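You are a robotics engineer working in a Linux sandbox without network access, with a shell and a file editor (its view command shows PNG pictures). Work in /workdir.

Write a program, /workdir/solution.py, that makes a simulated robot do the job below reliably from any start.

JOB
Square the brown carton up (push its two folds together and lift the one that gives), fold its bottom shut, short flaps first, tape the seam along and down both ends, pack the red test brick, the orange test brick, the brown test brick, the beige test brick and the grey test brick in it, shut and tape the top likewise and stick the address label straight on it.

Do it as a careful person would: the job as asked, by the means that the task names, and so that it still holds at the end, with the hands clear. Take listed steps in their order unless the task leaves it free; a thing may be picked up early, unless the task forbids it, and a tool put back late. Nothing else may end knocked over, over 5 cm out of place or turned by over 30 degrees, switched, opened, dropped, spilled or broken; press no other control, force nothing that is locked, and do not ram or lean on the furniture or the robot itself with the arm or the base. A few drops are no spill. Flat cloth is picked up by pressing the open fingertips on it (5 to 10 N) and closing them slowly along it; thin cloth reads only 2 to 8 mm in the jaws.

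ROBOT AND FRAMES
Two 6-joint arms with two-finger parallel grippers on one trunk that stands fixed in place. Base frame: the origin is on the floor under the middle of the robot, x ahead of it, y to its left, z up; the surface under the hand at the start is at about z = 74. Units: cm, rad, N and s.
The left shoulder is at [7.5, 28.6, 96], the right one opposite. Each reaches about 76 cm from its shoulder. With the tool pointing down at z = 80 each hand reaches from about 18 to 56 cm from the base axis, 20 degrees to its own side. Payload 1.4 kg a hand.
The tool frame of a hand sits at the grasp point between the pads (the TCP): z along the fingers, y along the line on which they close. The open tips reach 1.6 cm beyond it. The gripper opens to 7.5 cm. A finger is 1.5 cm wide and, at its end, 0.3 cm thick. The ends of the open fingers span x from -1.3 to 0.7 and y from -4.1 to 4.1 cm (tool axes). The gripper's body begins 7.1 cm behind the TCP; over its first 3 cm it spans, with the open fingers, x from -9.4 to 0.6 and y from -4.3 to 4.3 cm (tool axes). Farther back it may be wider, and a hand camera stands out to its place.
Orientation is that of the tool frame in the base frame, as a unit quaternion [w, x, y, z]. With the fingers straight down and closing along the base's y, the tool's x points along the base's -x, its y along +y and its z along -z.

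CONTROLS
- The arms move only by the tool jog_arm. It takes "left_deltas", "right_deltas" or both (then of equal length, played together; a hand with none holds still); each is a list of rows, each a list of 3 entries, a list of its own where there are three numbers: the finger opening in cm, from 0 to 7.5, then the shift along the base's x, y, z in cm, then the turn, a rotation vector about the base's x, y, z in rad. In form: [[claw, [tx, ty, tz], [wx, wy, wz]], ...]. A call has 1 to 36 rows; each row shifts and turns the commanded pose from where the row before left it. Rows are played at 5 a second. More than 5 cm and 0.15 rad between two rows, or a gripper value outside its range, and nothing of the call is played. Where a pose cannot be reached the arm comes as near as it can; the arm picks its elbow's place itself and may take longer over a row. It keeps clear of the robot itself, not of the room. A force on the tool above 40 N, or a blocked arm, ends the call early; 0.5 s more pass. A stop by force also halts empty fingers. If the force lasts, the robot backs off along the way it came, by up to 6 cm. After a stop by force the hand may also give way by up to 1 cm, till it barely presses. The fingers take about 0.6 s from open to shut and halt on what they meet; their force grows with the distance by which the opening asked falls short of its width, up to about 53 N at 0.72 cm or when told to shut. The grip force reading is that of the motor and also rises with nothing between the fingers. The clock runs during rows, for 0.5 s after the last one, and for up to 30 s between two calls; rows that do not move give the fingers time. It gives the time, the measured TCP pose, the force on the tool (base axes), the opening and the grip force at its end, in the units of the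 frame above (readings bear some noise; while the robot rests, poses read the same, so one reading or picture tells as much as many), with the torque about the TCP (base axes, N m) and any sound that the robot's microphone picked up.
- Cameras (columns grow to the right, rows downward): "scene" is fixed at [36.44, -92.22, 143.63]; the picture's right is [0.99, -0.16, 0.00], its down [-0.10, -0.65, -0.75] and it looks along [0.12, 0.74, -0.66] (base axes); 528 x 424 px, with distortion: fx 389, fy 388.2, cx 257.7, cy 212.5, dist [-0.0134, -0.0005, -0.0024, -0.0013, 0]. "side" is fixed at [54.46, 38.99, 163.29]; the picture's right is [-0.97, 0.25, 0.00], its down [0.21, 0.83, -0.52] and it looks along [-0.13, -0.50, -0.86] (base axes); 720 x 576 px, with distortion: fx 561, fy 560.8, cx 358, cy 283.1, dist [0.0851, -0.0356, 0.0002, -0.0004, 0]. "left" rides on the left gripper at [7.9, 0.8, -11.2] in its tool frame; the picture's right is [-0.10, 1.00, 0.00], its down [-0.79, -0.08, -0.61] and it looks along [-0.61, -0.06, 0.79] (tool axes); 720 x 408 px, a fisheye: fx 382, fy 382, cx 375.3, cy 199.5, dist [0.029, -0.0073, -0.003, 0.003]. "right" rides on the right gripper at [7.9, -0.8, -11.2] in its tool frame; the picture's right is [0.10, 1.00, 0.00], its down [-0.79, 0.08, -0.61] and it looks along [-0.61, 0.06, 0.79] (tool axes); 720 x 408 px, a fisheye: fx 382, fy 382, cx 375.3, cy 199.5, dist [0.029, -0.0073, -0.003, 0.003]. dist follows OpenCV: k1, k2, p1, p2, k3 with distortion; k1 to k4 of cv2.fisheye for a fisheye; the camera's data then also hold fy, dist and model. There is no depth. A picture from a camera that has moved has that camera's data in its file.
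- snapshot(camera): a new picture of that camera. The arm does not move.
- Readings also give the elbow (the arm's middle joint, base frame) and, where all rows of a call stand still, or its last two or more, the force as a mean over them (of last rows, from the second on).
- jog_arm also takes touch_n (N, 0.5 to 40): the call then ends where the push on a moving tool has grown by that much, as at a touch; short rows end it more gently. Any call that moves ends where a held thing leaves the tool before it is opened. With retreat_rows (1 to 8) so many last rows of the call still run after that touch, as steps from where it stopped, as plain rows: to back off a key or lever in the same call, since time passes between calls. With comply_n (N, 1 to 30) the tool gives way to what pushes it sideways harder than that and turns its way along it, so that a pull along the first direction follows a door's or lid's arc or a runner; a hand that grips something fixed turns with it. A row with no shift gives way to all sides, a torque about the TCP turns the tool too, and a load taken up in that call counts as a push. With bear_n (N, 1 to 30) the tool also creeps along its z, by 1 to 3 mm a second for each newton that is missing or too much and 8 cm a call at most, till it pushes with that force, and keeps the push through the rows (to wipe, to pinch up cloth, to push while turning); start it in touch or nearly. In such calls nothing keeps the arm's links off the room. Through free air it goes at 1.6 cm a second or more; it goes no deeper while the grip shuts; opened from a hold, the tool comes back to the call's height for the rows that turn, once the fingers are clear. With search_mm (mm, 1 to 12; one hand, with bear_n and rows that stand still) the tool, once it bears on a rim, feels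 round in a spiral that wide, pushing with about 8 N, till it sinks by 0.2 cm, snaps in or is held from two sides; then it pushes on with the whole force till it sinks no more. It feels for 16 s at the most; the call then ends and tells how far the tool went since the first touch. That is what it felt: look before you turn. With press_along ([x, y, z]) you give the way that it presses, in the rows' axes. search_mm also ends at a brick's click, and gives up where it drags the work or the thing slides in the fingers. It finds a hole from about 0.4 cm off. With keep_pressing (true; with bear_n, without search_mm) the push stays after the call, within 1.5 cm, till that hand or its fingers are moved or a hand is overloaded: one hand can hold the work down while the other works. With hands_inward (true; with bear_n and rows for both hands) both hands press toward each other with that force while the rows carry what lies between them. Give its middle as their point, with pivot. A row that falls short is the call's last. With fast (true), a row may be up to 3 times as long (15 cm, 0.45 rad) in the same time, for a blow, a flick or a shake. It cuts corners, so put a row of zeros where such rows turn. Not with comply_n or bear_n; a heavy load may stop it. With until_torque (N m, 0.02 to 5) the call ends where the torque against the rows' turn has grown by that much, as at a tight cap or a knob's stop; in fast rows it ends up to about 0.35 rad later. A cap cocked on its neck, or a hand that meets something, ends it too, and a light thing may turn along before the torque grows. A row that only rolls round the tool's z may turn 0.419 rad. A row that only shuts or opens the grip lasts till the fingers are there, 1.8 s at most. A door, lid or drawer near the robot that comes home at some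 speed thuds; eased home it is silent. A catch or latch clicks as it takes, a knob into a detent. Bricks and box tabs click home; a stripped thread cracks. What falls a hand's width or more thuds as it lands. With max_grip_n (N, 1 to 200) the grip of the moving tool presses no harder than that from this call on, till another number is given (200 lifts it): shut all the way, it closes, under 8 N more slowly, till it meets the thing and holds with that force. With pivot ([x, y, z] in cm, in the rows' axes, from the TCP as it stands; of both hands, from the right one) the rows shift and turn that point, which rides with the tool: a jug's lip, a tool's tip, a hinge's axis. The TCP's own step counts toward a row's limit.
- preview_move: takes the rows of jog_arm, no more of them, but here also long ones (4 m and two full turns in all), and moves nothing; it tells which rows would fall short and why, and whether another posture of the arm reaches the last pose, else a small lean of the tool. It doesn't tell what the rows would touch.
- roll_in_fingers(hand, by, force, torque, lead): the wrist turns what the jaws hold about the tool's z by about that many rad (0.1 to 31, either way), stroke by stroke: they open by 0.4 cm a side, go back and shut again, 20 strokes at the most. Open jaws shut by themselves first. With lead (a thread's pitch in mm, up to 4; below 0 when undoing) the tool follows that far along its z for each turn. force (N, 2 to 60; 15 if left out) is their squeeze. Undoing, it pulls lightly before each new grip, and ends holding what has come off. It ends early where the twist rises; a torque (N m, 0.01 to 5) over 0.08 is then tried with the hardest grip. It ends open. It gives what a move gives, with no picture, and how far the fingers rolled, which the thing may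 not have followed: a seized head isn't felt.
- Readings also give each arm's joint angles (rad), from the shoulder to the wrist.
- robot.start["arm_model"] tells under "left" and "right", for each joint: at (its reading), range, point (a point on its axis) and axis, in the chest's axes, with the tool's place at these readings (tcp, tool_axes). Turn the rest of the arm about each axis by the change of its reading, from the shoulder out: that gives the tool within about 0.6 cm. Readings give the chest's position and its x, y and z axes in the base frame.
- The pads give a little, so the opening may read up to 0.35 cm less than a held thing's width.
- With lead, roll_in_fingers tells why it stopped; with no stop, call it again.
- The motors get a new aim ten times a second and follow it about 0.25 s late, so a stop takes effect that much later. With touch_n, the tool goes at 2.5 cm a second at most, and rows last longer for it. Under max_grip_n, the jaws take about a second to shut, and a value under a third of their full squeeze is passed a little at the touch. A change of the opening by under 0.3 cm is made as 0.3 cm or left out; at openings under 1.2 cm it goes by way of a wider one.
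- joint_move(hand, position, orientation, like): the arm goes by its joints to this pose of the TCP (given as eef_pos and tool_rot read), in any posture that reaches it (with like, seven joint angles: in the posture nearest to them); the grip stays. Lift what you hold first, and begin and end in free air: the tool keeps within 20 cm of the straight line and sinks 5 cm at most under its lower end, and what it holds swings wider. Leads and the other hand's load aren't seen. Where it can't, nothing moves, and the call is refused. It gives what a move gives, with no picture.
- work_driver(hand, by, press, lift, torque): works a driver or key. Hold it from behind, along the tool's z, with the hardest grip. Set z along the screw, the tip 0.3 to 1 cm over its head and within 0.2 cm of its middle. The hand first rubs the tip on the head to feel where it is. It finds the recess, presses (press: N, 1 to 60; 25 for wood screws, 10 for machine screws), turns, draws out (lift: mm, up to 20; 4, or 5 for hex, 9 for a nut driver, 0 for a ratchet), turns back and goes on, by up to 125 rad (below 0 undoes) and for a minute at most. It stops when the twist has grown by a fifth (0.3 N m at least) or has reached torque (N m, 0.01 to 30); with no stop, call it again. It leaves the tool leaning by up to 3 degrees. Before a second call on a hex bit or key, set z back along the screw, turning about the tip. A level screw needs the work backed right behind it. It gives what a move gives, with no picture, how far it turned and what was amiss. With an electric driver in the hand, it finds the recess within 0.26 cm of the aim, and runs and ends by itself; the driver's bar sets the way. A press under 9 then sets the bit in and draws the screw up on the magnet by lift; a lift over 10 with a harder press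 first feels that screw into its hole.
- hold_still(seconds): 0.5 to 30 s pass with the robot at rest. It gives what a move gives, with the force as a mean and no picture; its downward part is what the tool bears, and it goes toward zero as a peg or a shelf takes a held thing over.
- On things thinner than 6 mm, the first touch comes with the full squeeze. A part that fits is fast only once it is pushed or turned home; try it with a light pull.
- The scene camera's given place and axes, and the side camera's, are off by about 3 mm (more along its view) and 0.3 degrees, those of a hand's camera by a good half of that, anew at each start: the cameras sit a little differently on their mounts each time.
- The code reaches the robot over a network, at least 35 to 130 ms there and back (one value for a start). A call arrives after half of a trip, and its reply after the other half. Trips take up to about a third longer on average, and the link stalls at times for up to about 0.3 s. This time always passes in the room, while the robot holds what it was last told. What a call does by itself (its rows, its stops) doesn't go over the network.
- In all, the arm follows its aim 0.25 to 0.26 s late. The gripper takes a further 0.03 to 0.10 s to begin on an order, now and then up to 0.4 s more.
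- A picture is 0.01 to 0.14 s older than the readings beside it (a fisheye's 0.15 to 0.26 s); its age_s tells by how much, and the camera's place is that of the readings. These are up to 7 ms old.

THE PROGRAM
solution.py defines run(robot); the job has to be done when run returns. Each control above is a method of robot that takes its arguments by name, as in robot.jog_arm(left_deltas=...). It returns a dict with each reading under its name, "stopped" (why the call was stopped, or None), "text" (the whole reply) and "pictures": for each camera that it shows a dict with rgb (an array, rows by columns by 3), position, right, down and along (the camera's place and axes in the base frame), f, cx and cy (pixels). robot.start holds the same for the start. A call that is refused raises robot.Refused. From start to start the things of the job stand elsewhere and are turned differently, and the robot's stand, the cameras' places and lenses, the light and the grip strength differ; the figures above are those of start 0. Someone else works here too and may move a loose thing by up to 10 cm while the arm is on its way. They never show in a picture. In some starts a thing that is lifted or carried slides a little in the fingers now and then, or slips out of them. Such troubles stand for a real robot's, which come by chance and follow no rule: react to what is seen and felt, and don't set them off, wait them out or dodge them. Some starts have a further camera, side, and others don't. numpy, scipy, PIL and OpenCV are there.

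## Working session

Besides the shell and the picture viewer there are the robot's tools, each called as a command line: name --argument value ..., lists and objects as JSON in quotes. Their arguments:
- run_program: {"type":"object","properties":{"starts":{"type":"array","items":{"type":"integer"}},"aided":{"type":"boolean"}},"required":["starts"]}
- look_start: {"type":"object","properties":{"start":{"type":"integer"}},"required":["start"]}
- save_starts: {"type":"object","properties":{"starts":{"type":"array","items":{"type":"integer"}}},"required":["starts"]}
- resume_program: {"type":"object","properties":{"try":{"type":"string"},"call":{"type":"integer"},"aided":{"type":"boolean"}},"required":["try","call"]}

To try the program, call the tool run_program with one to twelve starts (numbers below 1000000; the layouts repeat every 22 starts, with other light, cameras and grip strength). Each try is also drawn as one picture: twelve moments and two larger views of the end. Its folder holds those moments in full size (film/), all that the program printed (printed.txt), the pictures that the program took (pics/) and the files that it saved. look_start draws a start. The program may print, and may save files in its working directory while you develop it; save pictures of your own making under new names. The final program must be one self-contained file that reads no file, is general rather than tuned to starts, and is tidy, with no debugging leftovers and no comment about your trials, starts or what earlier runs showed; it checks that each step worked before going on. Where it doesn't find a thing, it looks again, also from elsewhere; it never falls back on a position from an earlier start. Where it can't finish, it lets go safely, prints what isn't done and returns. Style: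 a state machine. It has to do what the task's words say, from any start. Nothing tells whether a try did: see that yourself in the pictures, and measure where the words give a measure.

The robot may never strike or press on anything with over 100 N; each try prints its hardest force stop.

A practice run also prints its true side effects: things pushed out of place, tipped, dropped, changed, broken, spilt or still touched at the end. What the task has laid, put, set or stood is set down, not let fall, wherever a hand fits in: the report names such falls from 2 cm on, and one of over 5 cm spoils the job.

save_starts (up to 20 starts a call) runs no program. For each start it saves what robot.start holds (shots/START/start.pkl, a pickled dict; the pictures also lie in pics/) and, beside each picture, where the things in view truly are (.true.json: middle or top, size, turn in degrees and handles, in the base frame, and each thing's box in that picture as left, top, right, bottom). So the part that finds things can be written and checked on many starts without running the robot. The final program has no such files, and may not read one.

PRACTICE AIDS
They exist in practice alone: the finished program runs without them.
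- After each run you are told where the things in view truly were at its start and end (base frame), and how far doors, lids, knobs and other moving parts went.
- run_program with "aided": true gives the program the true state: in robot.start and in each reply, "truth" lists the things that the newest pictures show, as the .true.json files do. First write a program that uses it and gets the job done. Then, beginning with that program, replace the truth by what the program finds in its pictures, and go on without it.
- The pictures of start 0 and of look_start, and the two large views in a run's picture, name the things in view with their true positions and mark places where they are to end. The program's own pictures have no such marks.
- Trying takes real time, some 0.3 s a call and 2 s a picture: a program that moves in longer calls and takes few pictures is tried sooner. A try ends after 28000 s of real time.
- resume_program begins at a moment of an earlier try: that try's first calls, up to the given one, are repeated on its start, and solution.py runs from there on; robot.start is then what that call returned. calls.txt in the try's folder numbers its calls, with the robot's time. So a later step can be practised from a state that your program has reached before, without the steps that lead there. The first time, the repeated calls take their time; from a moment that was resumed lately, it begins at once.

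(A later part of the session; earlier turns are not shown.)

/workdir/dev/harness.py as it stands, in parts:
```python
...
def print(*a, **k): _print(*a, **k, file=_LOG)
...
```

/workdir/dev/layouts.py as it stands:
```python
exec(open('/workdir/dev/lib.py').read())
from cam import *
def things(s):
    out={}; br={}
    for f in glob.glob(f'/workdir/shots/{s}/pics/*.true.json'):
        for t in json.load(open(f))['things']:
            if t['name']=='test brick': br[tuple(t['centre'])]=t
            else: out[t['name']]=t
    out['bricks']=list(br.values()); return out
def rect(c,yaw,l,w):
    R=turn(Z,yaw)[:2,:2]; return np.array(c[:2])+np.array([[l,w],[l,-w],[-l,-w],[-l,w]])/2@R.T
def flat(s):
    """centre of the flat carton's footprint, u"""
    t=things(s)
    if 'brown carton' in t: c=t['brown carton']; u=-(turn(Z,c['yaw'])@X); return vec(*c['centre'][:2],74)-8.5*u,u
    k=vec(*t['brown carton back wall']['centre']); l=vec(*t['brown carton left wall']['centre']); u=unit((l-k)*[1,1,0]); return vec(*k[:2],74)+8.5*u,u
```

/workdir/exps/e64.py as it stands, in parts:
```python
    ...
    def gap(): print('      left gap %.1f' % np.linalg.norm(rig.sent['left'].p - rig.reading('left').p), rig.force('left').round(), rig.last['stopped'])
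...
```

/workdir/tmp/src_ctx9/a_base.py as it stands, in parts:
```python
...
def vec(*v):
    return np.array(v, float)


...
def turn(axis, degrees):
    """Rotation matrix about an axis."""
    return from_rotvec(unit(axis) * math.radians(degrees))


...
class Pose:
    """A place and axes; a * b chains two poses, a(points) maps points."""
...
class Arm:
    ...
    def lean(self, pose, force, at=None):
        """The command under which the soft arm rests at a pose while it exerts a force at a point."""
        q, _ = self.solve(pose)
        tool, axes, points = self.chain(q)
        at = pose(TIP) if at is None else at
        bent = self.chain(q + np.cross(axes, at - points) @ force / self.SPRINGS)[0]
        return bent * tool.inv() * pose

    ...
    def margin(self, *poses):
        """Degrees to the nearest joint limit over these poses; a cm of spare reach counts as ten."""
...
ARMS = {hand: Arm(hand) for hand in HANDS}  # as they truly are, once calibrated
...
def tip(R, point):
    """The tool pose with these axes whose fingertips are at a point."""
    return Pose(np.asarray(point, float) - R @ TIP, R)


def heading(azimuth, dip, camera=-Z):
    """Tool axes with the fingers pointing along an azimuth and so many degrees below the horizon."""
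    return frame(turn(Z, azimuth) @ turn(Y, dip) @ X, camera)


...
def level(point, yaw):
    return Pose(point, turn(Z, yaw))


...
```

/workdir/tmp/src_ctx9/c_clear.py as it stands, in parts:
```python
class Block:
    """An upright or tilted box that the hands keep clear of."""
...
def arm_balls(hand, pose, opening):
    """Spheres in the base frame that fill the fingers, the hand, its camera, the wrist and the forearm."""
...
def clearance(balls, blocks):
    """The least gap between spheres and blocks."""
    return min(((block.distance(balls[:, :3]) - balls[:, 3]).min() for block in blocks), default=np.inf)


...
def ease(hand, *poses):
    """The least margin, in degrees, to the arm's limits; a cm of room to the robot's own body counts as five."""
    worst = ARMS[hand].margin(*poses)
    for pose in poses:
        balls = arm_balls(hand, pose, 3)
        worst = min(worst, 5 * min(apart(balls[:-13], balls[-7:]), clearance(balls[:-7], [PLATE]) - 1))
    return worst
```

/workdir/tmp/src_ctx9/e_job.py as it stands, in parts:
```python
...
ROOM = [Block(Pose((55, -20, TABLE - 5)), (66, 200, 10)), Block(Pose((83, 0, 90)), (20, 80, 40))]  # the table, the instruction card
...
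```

```bash
cd /workdir && cat exps/e38.py exps/e39.py; sed -E 's/stops so far.*//' runs/041_start4/log.txt | cut -c1-200 | tail -32; sed -n 1,64p dev/vis.py | grep -n "def dry" -A22
```

```text
def experiment(spy, rig):
    spy.verbose=False
    B=Pose(*spy.extra['B']); R=ARMS['right']; L=ARMS['left']
    S=gun_lying((37,-66),50)
    rig.move(left=[rig.aim['left'].shifted(5*Z),Pose((36,5,102),aim(-60,30,-Z))])
    rig.move(right=[rig.aim['right'].shifted(-6*Y),(S*B).shifted([0,0,14])],spin=5)
    rig.move(right=(S*B).shifted([0,0,3]),speed=2); rig.move(right=(S*B).shifted([0,0,.3]),speed=.7,rest=2)
    rig.grip('right',5.5); rig.move(right=rig.aim['right'].shifted(16*Z))
    seen=report(spy,'gun down',['scene','side']); t=seen['brown carton inside']
    box=Pose((*t['top'][:2],74),turn(Z,wrap(t['yaw']+90,180))); print(box.p,t['yaw'])
    def both(v,z,f,off=0,el=30):
        return dict(left=L.lean(box*tip(aim(-65,25,-Z),(v,12.5+off,z)),box.R@vec(0,-f,.6*(f>0))),right=R.lean(box*tip(aim(32,el,-Z),(v,-12.9-off,z)),box.R@vec(0,f,.6*(f>0))))
    def arc(th,pull,f=8,low=.7):
        a=math.radians(34.6+th); r=18.65-low*math.sin(math.radians(2*min(th,90)))
        return both(8.85-pull-r*math.cos(a),r*math.sin(a),f,el=np.interp(th,[0,90],[28,50]))
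    b=both(-6.5,10.6,0,3); print({h:round(ARMS[h].margin(b[h],arc(45,6)[h],arc(90,6)[h])) for h in HANDS})
    rig.move(**{h:[p.shifted(12*Z),p] for h,p in b.items()},claws={'left':0,'right':0}); report(spy,'ready',['scene'])
    rig.move(**both(-6.5,10.6,0),speed=.7); rig.move(**both(-6.5,10.6,8),speed=.7,rest=2); report(spy,'squeezed',['scene'])
    for th,pull in ((10,3),(22,6),(35,6),(50,6),(65,6),(80,6),(90,6)):
        rig.move(**arc(th,pull),speed=1,rest=2); report(spy,'th %d'%th,['scene'] if th in (35,65,90) else [])
    rig.move(**arc(90,6,f=0),speed=.7); 
    rig.move(left=rig.aim['left'].shifted(5*Y+3*Z),right=rig.aim['right'].shifted(-5*Y+3*Z),speed=1.5); seen=report(spy,'lying',['scene','side']); print(seen['brown carton inside'])
def experiment(spy, rig):
    spy.verbose=False; R=ARMS['right']
    rig.move(left=Pose((32,15,102),aim(-30,45,-Z)),right=Pose((30,-40,104),aim(20,40,-Z)))
    c=vec(47.2,-20.1,82.85); u=turn(Z,95)@X; v=np.cross(u,Z)
    P=pinch(c,u,0,0,-15); ins=P.shifted(-1.2*Z); pre=ins.shifted(-5*v)
    rig.move(right=[Pose(pre.p+8*Z,rig.aim['right'].towards(pre,.8).R),pre],claws={'right':7.5})
    rig.move(right=ins,speed=1.5)
    rig.move(right=P.shifted(-.5*Z),speed=.7,claws={'right':0},rest=3); report(spy,'pinched',['scene'])
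    uw=turn(Z,110)@X; D=5.4; E=vec(42,-28,74)-8.85*np.cross(uw,Z); E0=vec(*c[:2],74)+D*v
    for k,ang,bend,dz in ((.2,20,-10,2),(.6,40,-8,2.5),(1,55,-7,2),(1,57,-5,-.5),(1,68,0,-.5),(1,80,3,-.5),(1,90,5,-.5)):
        uu=unit(u+(uw-u)*k); vv=np.cross(uu,Z)
        cc=E0+(E-E0)*k+turn(uu,ang)@(-D*vv+8.85*Z)+dz*Z
        P=pinch(cc,uu,ang,0,bend); print(R.margin(P))
        rig.move(right=P,speed=1.5,rest=2); report(spy,'ang %d'%ang,['scene'] if ang in (57,90) else [])
    rig.move(right=rig.aim['right'],claws={'right':5},speed=.7,rest=3); report(spy,'open')
    rig.move(right=[rig.aim['right'].shifted(6*Z-X).turned(turn(Y,-15)),Pose((30,-46,110),frame(X-Z,-Z))]); seen=report(spy,'away',['side','scene']); print(seen['brown carton inside'])
#193 t528 jog l p[ 36.2   4.6 102.9] F[ 6. -2.  3.] w6.02 heard: snap // 
#194 t535 jog r p[ 38.1 -63.3  88.3] F[-3.  7. -5.] w2.18 
#195 t537 jog r p[ 38.1 -63.4  77.4] F[-0.  0. -2.] w2.18 
#196 t539 jog r p[ 38.6 -63.2  76. ] F[-0. -0.  2.] w2.18 
#197 t540 jog r p[ 38.6 -63.   76. ] F[-2.  2.  1.] w5.50 
#198 t542 jog r p[ 38.8 -62.5  92.7] F[ 6. -8.  1.] w5.50 
   TRUE gun down kbf 90; fbf 90; lbf 90; ltf -0; lw 88; rtf 0; rw 88; carton [32.9, -21.4, 87.6] yaw -87.0 tilt 90; pe gun [40.8, -58.0, 76.9] yaw 52.0 tilt 0
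[ 41.6 -21.   74. ] -87.0
{'left': 34, 'right': 28}
#201 t550 jog l p[33.6 -5.  85.4] F[-0.  0.  3.] w0.00 | r p[ 34.9 -37.5  85.3] F[-1. -2.  3.] w0.00 
   TRUE ready fbf 90; ftf 1; lbf 90; ltf -0; lw 88; rbf 90; rtf 0; rw 88; carton [32.9, -21.4, 87.6] yaw -87.0 tilt 90
#203 t552 jog l p[33.8 -7.6 85.4] F[-2.  5.  2.] w0.00 | r p[ 35.  -34.9  85.7] F[ 2. -4. -0.] w0.00 
#204 t554 jog l p[33.8 -7.8 85.6] F[-0. 10. -5.] w0.00 | r p[ 34.8 -34.6  85.6] F[ -0. -10.   2.] w0.00 
   TRUE squeezed fbf 90; ftf 1; lbf 90; ltf -0; lw 88; rbf 90; rtf 0; rw 88; carton [33.0, -21.0, 87.7] yaw -88.0 tilt 90
#206 t556 jog l p[33.2 -7.8 87.9] F[-0.  8. -5.] w0.00 | r p[ 34.1 -34.7  88.2] F[ 4. -9. -4.] w0.00 
   TRUE th 10 fbf 90; ftf 1; lbf 90; ltf -0; lw 88; rbf 90; rtf 0; rw 88; carton [32.8, -20.9, 90.5] yaw -88.0 tilt 99
#207 t558 jog l p[33.2 -7.7 89.9] F[-1. 10. -5.] w0.00 | r p[ 34.1 -34.5  90.4] F[  1. -10.  -3.] w0.00 
   TRUE th 22 fbf 90; ftf 1; lbf 90; ltf -0; lw 88; rbf 90; rtf 0; rw 88; carton [33.3, -20.8, 92.7] yaw -88.0 tilt 108
#208 t560 jog l p[37.  -7.7 91.9] F[-6. 12. -1.] w0.00 | r p[ 38.  -34.4  91.8] F[-4. -8. -2.] w0.00 
   TRUE th 35 fbf 90; ftf 1; lbf 90; ltf -0; lw 88; rbf 90; rtf 0; rw 88; carton [37.8, -20.9, 94.7] yaw -88.0 tilt 121
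#210 t562 jog l p[41.6 -7.4 93.1] F[-6. 12.  0.] w0.00 | r p[ 42.8 -34.   92.9] F[-5. -7. -2.] w0.00 
   TRUE th 50 fbf 90; ftf 1; lbf 90; ltf -0; lw 88; rbf 90; rtf 0; rw 88; carton [43.3, -20.6, 95.9] yaw -88.0 tilt 136
#211 t564 jog l p[46.2 -7.2 92.8] F[-7. 11. -0.] w0.00 | r p[ 47.2 -33.5  92.8] F[-5. -7. -2.] w0.00 
   TRUE th 65 kbf 90; fbf 90; ftf 1; lbf 90; ltf -0; lw 88; rbf 90; rtf 0; rw 88; carton [51.0, -20.1, 93.4] yaw -87.0 tilt 159
#213 t566 jog l p[50.8 -7.1 92. ] F[-8. 12.  0.] w0.00 | r p[ 51.9 -33.2  91.7] F[-7. -7. -2.] w0.00 
   TRUE th 80 fbf 90; ftf 1; lbf 90; ltf -0; lw 88; rbf 90; rtf 0; rw 88; carton [55.6, -20.0, 92.3] yaw -87.0 tilt 159
#214 t568 jog l p[54.2 -7.  92. ] F[-8. 12.  1.] w0.00 | r p[ 55.2 -33.   91.4] F[-9. -7. -0.] w0.00 
   TRUE th 90 fbf 90; ftf 1; lbf 90; ltf -0; lw 88; rbf 90; rtf 0; rw 88; carton [59.0, -19.9, 91.8] yaw -88.0 tilt 151
#216 t570 jog l p[54.  -6.4 90.5] F[ 0. -0.  2.] w0.00 | r p[ 55.3 -33.7  90.9] F[-1. -1.  1.] w0.00 
#217 t572 jog l p[53.8 -1.7 93.5] F[ 5. -3. -1.] w0.00 | r p[ 54.6 -38.   93.4] F[-6.  3. -1.] w0.00 
   TRUE lying kbf 90; fbf 90; lbf 90; ltf -0; lw 88; rbf 90; rtf 0; rw 88; carton [47.2, -20.1, 91.5] yaw -85.0 tilt 180
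{'name': 'brown carton inside', 'top': [51.6, -19.7, 82.9], 'size': [22.8, 15.8], 'yaw': -85.0}
```

```bash
cd /workdir && sed -n 1,64p dev/vis.py | cut -c1-260 | sed -n '1,34p;52,64p'; cat > tmp/t33.py <<'E'
exec(open('/workdir/dev/vis.py').read())
for s,dy,dyaw in ((4,0,0),):
  for hand,side in (('left',1),('right',-1)):
    out=[]
    for az in range(-170,171,10):
      if math.sin(math.radians(az))*side>-0.2: continue
      for dip in (10,20,30,40,50):
        for roll in (-90,-60,-30,0,30,60,90):
            Rm=heading(az,dip)@turn(Z,roll); worst=99; cl=99
            for W in ((44.5,-26,28),(44.5,-32,28),(42,-24,34),(46,-28,22)):
                box=level((*W[:2],92.7),W[2]); slabb=Block(box,(80,24.7,60))
                for v,z in ((-6.5,-5),(-3.5,3),(3,-3.3)):
                    p=box*tip(Rm,(v,side*12.9,z)); c=ARMS[hand].lean(p,box.R@vec(0,-9*side,0))
                    worst=min(worst,ARMS[hand].margin(p,c))
                    if worst<0: break
                    b=arm_balls(hand,p,0); worst=min(worst,ease(hand,p))
                    cl=min(cl,clearance(b[(b[:,3]>0.6)][:-7],[Block(box*Pose((0,0,-5)),(36,24.7,34))]),clearance(b,ROOM)-4)
                if worst<0: break
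            if worst>0: out.append((min(worst/8,cl,2),worst,cl,az,dip,roll,p.gap(c)[0]))
    out.sort(reverse=True); print(hand)
    for o in out[:8]: print('  %.1f margin %.0f clear %.1f az %d dip %d roll %d gap %.1f'%o)
E
time python3 tmp/t33.py
```

```text
exec(open('/workdir/dev/layouts.py').read()); exec(open('/workdir/dev/dry.py').read().split('\n',1)[1])
import time
class FakeRig:
    def __init__(s,q,w): s.q,s.w=q,w
    def joints(s,h): return np.array(s.q[h],float)
    def width(s,h): return s.w[h]
    def pose(s,h): return ARMS[h].chain(s.joints(h)+ARMS[h].offsets)[0]
class FakeRobot:
    start={'pictures':{'scene':0,'side':0,'left':0,'right':0}}
def picture(path):
    d=json.load(open(path[:-4]+'.json')); d['rgb']=cv2.imread(path)[...,::-1].copy(); return d
def start_eyes(s):
    st=pickle.load(open(f'/workdir/shots/{s}/start.pkl','rb')); rig=FakeRig({h:np.degrees(np.delete(st[h+'_joint angles'],2)) for h in HANDS},{h:7.5 for h in HANDS})
    for a in ARMS.values(): a.calibrate(np.zeros(9))
    e=Eyes(FakeRobot,rig); return e,{n:e.develop(n,st['pictures'][n]) for n in st['pictures']}
def overlay(shot,things,zoom=1,box=None,mask=True):
    im=shot.picture['rgb'][...,::-1].copy()
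    if mask: im[shot.free<.5]=im[shot.free<.5]//2+np.uint8([60,0,60])
    x0,y0=0,0
    if box: x0,y0,x1,y1=box; im=im[y0:y1,x0:x1]
    im=cv2.resize(im,None,fx=zoom,fy=zoom,interpolation=cv2.INTER_CUBIC)
    allp=[t.parts() if hasattr(t,'parts') else t for t in things if t is not None]
    for i,parts in enumerate(allp):
        f=shot.edges(parts,[p for k,v in enumerate(allp) if k!=i for p in v],.3)
        if f is None: continue
        owner,local,n,off,w=f; P=np.array([parts[o][0](l) for o,l in zip(owner,local)]); u=shot.project(P)
        for a,o,ww,sc in zip(u,off,w,shot.scale(P)):
            good=ww>.3 and abs(o)<2.2*math.hypot(.6,.1*sc)
            cv2.circle(im,(int((a[0]-x0+.5)*zoom),int((a[1]-y0+.5)*zoom)),1,(0,255,0) if good else (0,0,255),-1)
    return im
def sheet(ims,cols,path='/workdir/tmp/s.png'):
    h=max(i.shape[0] for i in ims); w=max(i.shape[1] for i in ims); ims=[cv2.copyMakeBorder(i,0,h-i.shape[0],0,w-i.shape[1],0) for i in ims]
    while len(ims)%cols: ims.append(np.zeros_like(ims[0]))
    cv2.imwrite(path,np.vstack([np.hstack(ims[i:i+cols]) for i in range(0,len(ims),cols)]))
        for x in (t['things'] if isinstance(t,dict) else t or []): truth[(x['name'],tuple(x.get('centre',())))]=x
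    return e,shots,list(truth.values())
def true_survey(s):
    e,shots,tr=load_survey(s); e.errors,wb=pickle.load(open(f'/workdir/tmp/tcal{s}.pkl','rb'))
    for h in HANDS: ARMS[h].calibrate(e.errors[h][6:])
    for x,w in zip(shots,wb): x.wobble=w.copy(); x.pose=x.place(e.errors[x.name],x.wobble); x.mask_arms()
    return e,shots,tr
def layout(s):
    t=things(s); l=t['address label']; f=true_flat(s)
    bricks=[Block(level((*b['centre'],),b['yaw']),BRICK) for b in t['bricks']]
    feeder=Block(level((*l['centre'][:2],77.75),l['yaw']+90)*Pose((2.6,0,0)),(11.8,12,7.5))
    return level((*f[:2],TABLE),f[2]),bricks,feeder

left
  2.0 margin 32 clear 2.1 az -130 dip 30 roll 30 gap 4.4
  2.0 margin 31 clear 2.0 az -120 dip 30 roll 30 gap 4.7
  2.0 margin 28 clear 2.9 az -120 dip 20 roll 30 gap 3.8
  2.0 margin 24 clear 2.4 az -130 dip 20 roll 30 gap 3.5
  2.0 margin 24 clear 2.0 az -90 dip 50 roll -90 gap 5.1
  2.0 margin 22 clear 2.8 az -110 dip 20 roll 30 gap 4.0
  2.0 margin 18 clear 2.1 az -100 dip 20 roll 0 gap 4.1
  2.0 margin 17 clear 2.7 az -90 dip 40 roll -90 gap 4.5
right
  0.1 margin 15 clear 0.1 az 20 dip 20 roll 30 gap 5.2
  -0.3 margin 13 clear -0.3 az 20 dip 30 roll 30 gap 5.5
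  -0.7 margin 9 clear -0.7 az 20 dip 40 roll 30 gap 5.8
  -1.2 margin 5 clear -1.2 az 20 dip 50 roll 30 gap 6.0
  -1.5 margin 4 clear -1.5 az 20 dip 10 roll 30 gap 5.0
  -1.9 margin 14 clear -1.9 az 20 dip 20 roll 0 gap 5.5
  -2.0 margin 16 clear -2.0 az 20 dip 30 roll 0 gap 5.8
  -2.7 margin 13 clear -2.7 az 20 dip 40 roll 0 gap 6.1
real	0m5.893s
user	0m5.986s
sys	0m0.048s
```

```bash
cd /workdir && wc -l src/*.py && cat src/i_tape.py && cat exps/e64.py
```

```text
  202 src/a_base.py
  132 src/b_rig.py
   65 src/c_clear.py
  163 src/c_shapes.py
  337 src/d_eyes.py
  150 src/e_job.py
   61 src/f_gun.py
  216 src/g_square.py
  166 src/h_flaps.py
   97 src/i_tape.py
   66 src/z_job.py
 1655 total


TAIL = 5.8  # how far the roller goes down each end wall
END = LENGTH / 2 + ROLLER


def held_gun(hand, grip, numbers):
    """The gun in the hand, shifted and turned there by six numbers."""
    return [(hand * nudge(numbers) * grip.inv() * pose, part) for pose, part in GUN]


class Taping(Folding):
    """Taping the seam from the right end wall to the left one, while the left hand holds the carton."""

    def stage_gun(self):
        """Lays the gun where the grip for taping is within reach."""
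        if self.reach(WORK, self.gun.numbers) < 4:
            room = blocks_of(self.carton.parts())
            self.move_gun(next((p for p in PARKING[:2] if clearance(body_points(gun_shape(p)), room) > 9), PARKING[1]))

    def gun_at(self, along, height, slope):
        """The gun with its roller at a point over the seam; slope is the handle's, 90 when upright."""
        nose = -(turn(X, slope) @ Y)
        return self.box * Pose((0, along, height), np.column_stack([nose, np.cross(-X, nose), -X]))

    def roller(self, along, height, slope, force=(0, 0)):
        """The command with which the roller presses there, along the seam and upward."""
        gun, arm = self.gun_at(along, height, slope), ARMS["right"]
        return arm.lean(arm.lean(gun * self.gun_grip, self.box.R @ vec(0, *force), gun.p), GUN_WEIGHT * Z, gun(BALANCE))

    def roller_place(self):
        return (self.box.inv() * self.rig.pose("right") * self.gun_grip.inv()).p

    def fit_gun(self):
        """Finds how the gun truly sits in the hand."""
        gun = Thing(partial(held_gun, self.rig.pose("right"), self.gun_grip), np.zeros(6), (0.8, 0.4, 0.5, 2, 4, 2))
        self.eyes.fit([gun], self.eyes.shoot("scene", *HANDS), (2.0, 1.5, 1.0, 0.6, 0.4), others=self.carton.parts())
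        self.note("gun fit %s %d/%d" % (gun.numbers, gun.matched, gun.seen))
        if gun.sure(30):
            self.gun_grip = self.gun_grip * nudge(gun.numbers).inv()

    def roll(self, *steps, left=(), speed=0.5):
        """Takes the roller through places, each with its slope and force, while the left hand bears on the carton."""
        hands = {"left": [self.bearing(force) for force in left]} if left else {}
        ran = self.rig.move(right=[self.roller(*step) for step in steps], **hands, speed=speed, spin=3, rest=2)
        self.note("roll %s -> %s" % (np.round(steps[-1][:3], 1), self.roller_place().round(1)), ["scene"], roller=True)
        self.check_gun()
        if not ran:
            raise Setback("the taping was stopped")

    def fetch_gun(self):
        rig = self.rig
        self.take_gun(WORK)
        self.travel("right", self.roller(-END - 5, 2, 95))
        rig.settle(right=self.gun_at(-END - 5, 2, 95) * self.gun_grip)
        self.fit_gun()
        self.roll((-END - 2, -TAIL, 105), speed=1.5)

    def tape_right_end(self):
        roll = self.roll
        roll((-END, -TAIL, 107), (-END, -TAIL, 107, (7, 0)), left=[(0, 0, -11), (0, -4, -11)])
        roll((-END, -0.5, 107, (7, 0.5)))
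        roll((-END, -0.3, 105, (0.5, 0)), left=[(0, 0, -11)], speed=0.8)
        roll((-END, 2, 98), (-11.4, 2.2, 88), speed=0.8)
        roll((-11.4, 1.37, 86), (-11.4, 1.37, 86, (0, -8)))
        roll((-3, 1.37, 80, (0.5, -8)), speed=0.6)

    def hold(self, height, force=(0, 0, 0)):
        return self.at("left", heading(-130, 27 if self.upright else 17), (6.3, 6, height), force)

    def tape_seam(self):
        rig, roll, hold = self.rig, self.roll, self.hold
        rig.move(left=[self.at("left", heading(-90, 38), (0, 5, 2)), hold(3)], speed=1.5)
        rig.move(left=[hold(0.6), hold(0.6, (0, 0, -3))], claws={"left": 0}, speed=1)
        self.bear_down(hold(0.6), 10)
        roll((4, 1.37, 60, (0.5, -8)), (11.6, 1.37, 40, (0.3, -7)), speed=0.6)

    def tape_left_end(self):
        rig, roll, hold = self.rig, self.roll, self.hold
        roll((11.8, 1.5, 40), speed=0.8)
        roll((END + 0.6, 1.2, 38), (END + 0.5, -0.8, 38), speed=0.8)
        roll((END, -0.8, 38), (END, -0.8, 38, (-6, 0)), left=[(0, 0, -10), (0, 4, -10)])
        roll((END, -TAIL, 38, (-6, -0.5)), speed=0.4)
        roll((END + 0.3, -TAIL, 40), left=[(0, 0, -3)])
        rig.move(left=[hold(5), self.at("left", heading(-110, 20), (14, 26, 12)), Pose((44, 22, 100), heading(-70, 25))], claws={"left": OPEN})
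        for slope in (55, 65, 72):
            roll((END + 0.3, -TAIL, slope), speed=1)
        roll((END + 6, -TAIL, 72), speed=0.7)
        roll((END + 6, 8, 65), speed=2)
        self.note("cut", ["left"])

    def tape(self):
        self.fetch_gun()
        self.tape_right_end()
        self.tape_seam()
        self.tape_left_end()
        self.lay_gun(self.gun.numbers)
def experiment(spy, rig):
    job = make_job(spy, rig); roll = job.roll
    def gap(): print('      left gap %.1f' % np.linalg.norm(rig.sent['left'].p - rig.reading('left').p), rig.force('left').round(), rig.last['stopped'])
    def follow(side):
        d = job.roller_place()[1] - side * END
        job.carton.numbers[:2] += d * job.box.R[:2, 1]; print('      followed %.1f' % d)
    roll((-END, -TAIL, 107), (-END, -TAIL, 107, (3, 0)), left=[(0, -1, -20), (0, -5, -20)]); gap()
    for f, z in ((4.5, -5.3), (5.5, -4.6), (6.5, -3.9), (7.5, -3)):
        roll((-END, z, 107, (f, 0.3))); gap()
        if job.roller_place()[1] > -END + 2: break
    roll((-END, -0.5, 107, (f, 0.5)))
    follow(-1)
    roll((-END, -0.3, 105, (0.5, 0)), left=[(0, 0, -20)], speed=0.8); gap()
    roll((-END, 2, 98), (-11.2, 2.2, 88), speed=0.8)
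    roll((-11.2, 1.37, 86), (-11.2, 1.37, 86, (0, -8)))
    if job.roller_place()[2] < 0: return
    roll((-3, 1.37, 80, (0.5, -8)), speed=0.6)
    def hold(h, force=(0, 0, 0)): return job.at('left', heading(-130, 10) @ turn(Z, -40), (5.5, 9, h + 0.4), force)
    rig.move(left=[job.at("left", heading(-90, 38), (0, 5, 2.5)), hold(3)], speed=1.5)
    rig.move(left=[hold(0.6), hold(0.6, (0, 0, -3))], claws={"left": 0}, speed=1)
    job.bear_down(hold(0.6), 30); gap()
    roll((4, 1.37, 60, (0.5, -8)), (11.4, 1.37, 42, (0.3, -7)), speed=0.6); gap()
    roll((11.6, 1.5, 42), speed=0.8)
    roll((END + 0.8, 1.2, 40), (END + 0.6, -1, 40), speed=0.8)
    roll((END, -1, 40), (END, -1, 40, (-3, 0)), left=[(0, 0, -30), (0, 6, -30)]); gap()
    rig.move(left=job.bearing((0, 7, -30), 12), speed=2, rest=0); gap()
    for f, z in ((4.5, -1.5), (5.5, -2.2), (6.5, -3), (7.5, -4), (7.5, -TAIL)):
        roll((END, z, 40, (-f, -0.3))); gap()
        if job.roller_place()[1] < END - 2.5: break
    follow(1)
    roll((END + 0.3, -TAIL, 40), left=[(0, 0, -3)], speed=1.5)
    rig.move(left=[hold(5), job.at("left", heading(-110, 20), (14, 26, 12)), Pose((44, 22, 100), heading(-70, 25))], claws={"left": OPEN})
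    spy.snapshot(camera='left')
    for slope in (55, 65, 72):
        roll((END + 0.3, -TAIL, slope), speed=1)
    roll((END + 6, -TAIL, 72), speed=0.7)
    roll((END + 6, 8, 65), speed=2)
    spy.snapshot(camera='left'); spy.snapshot(camera='side')
```

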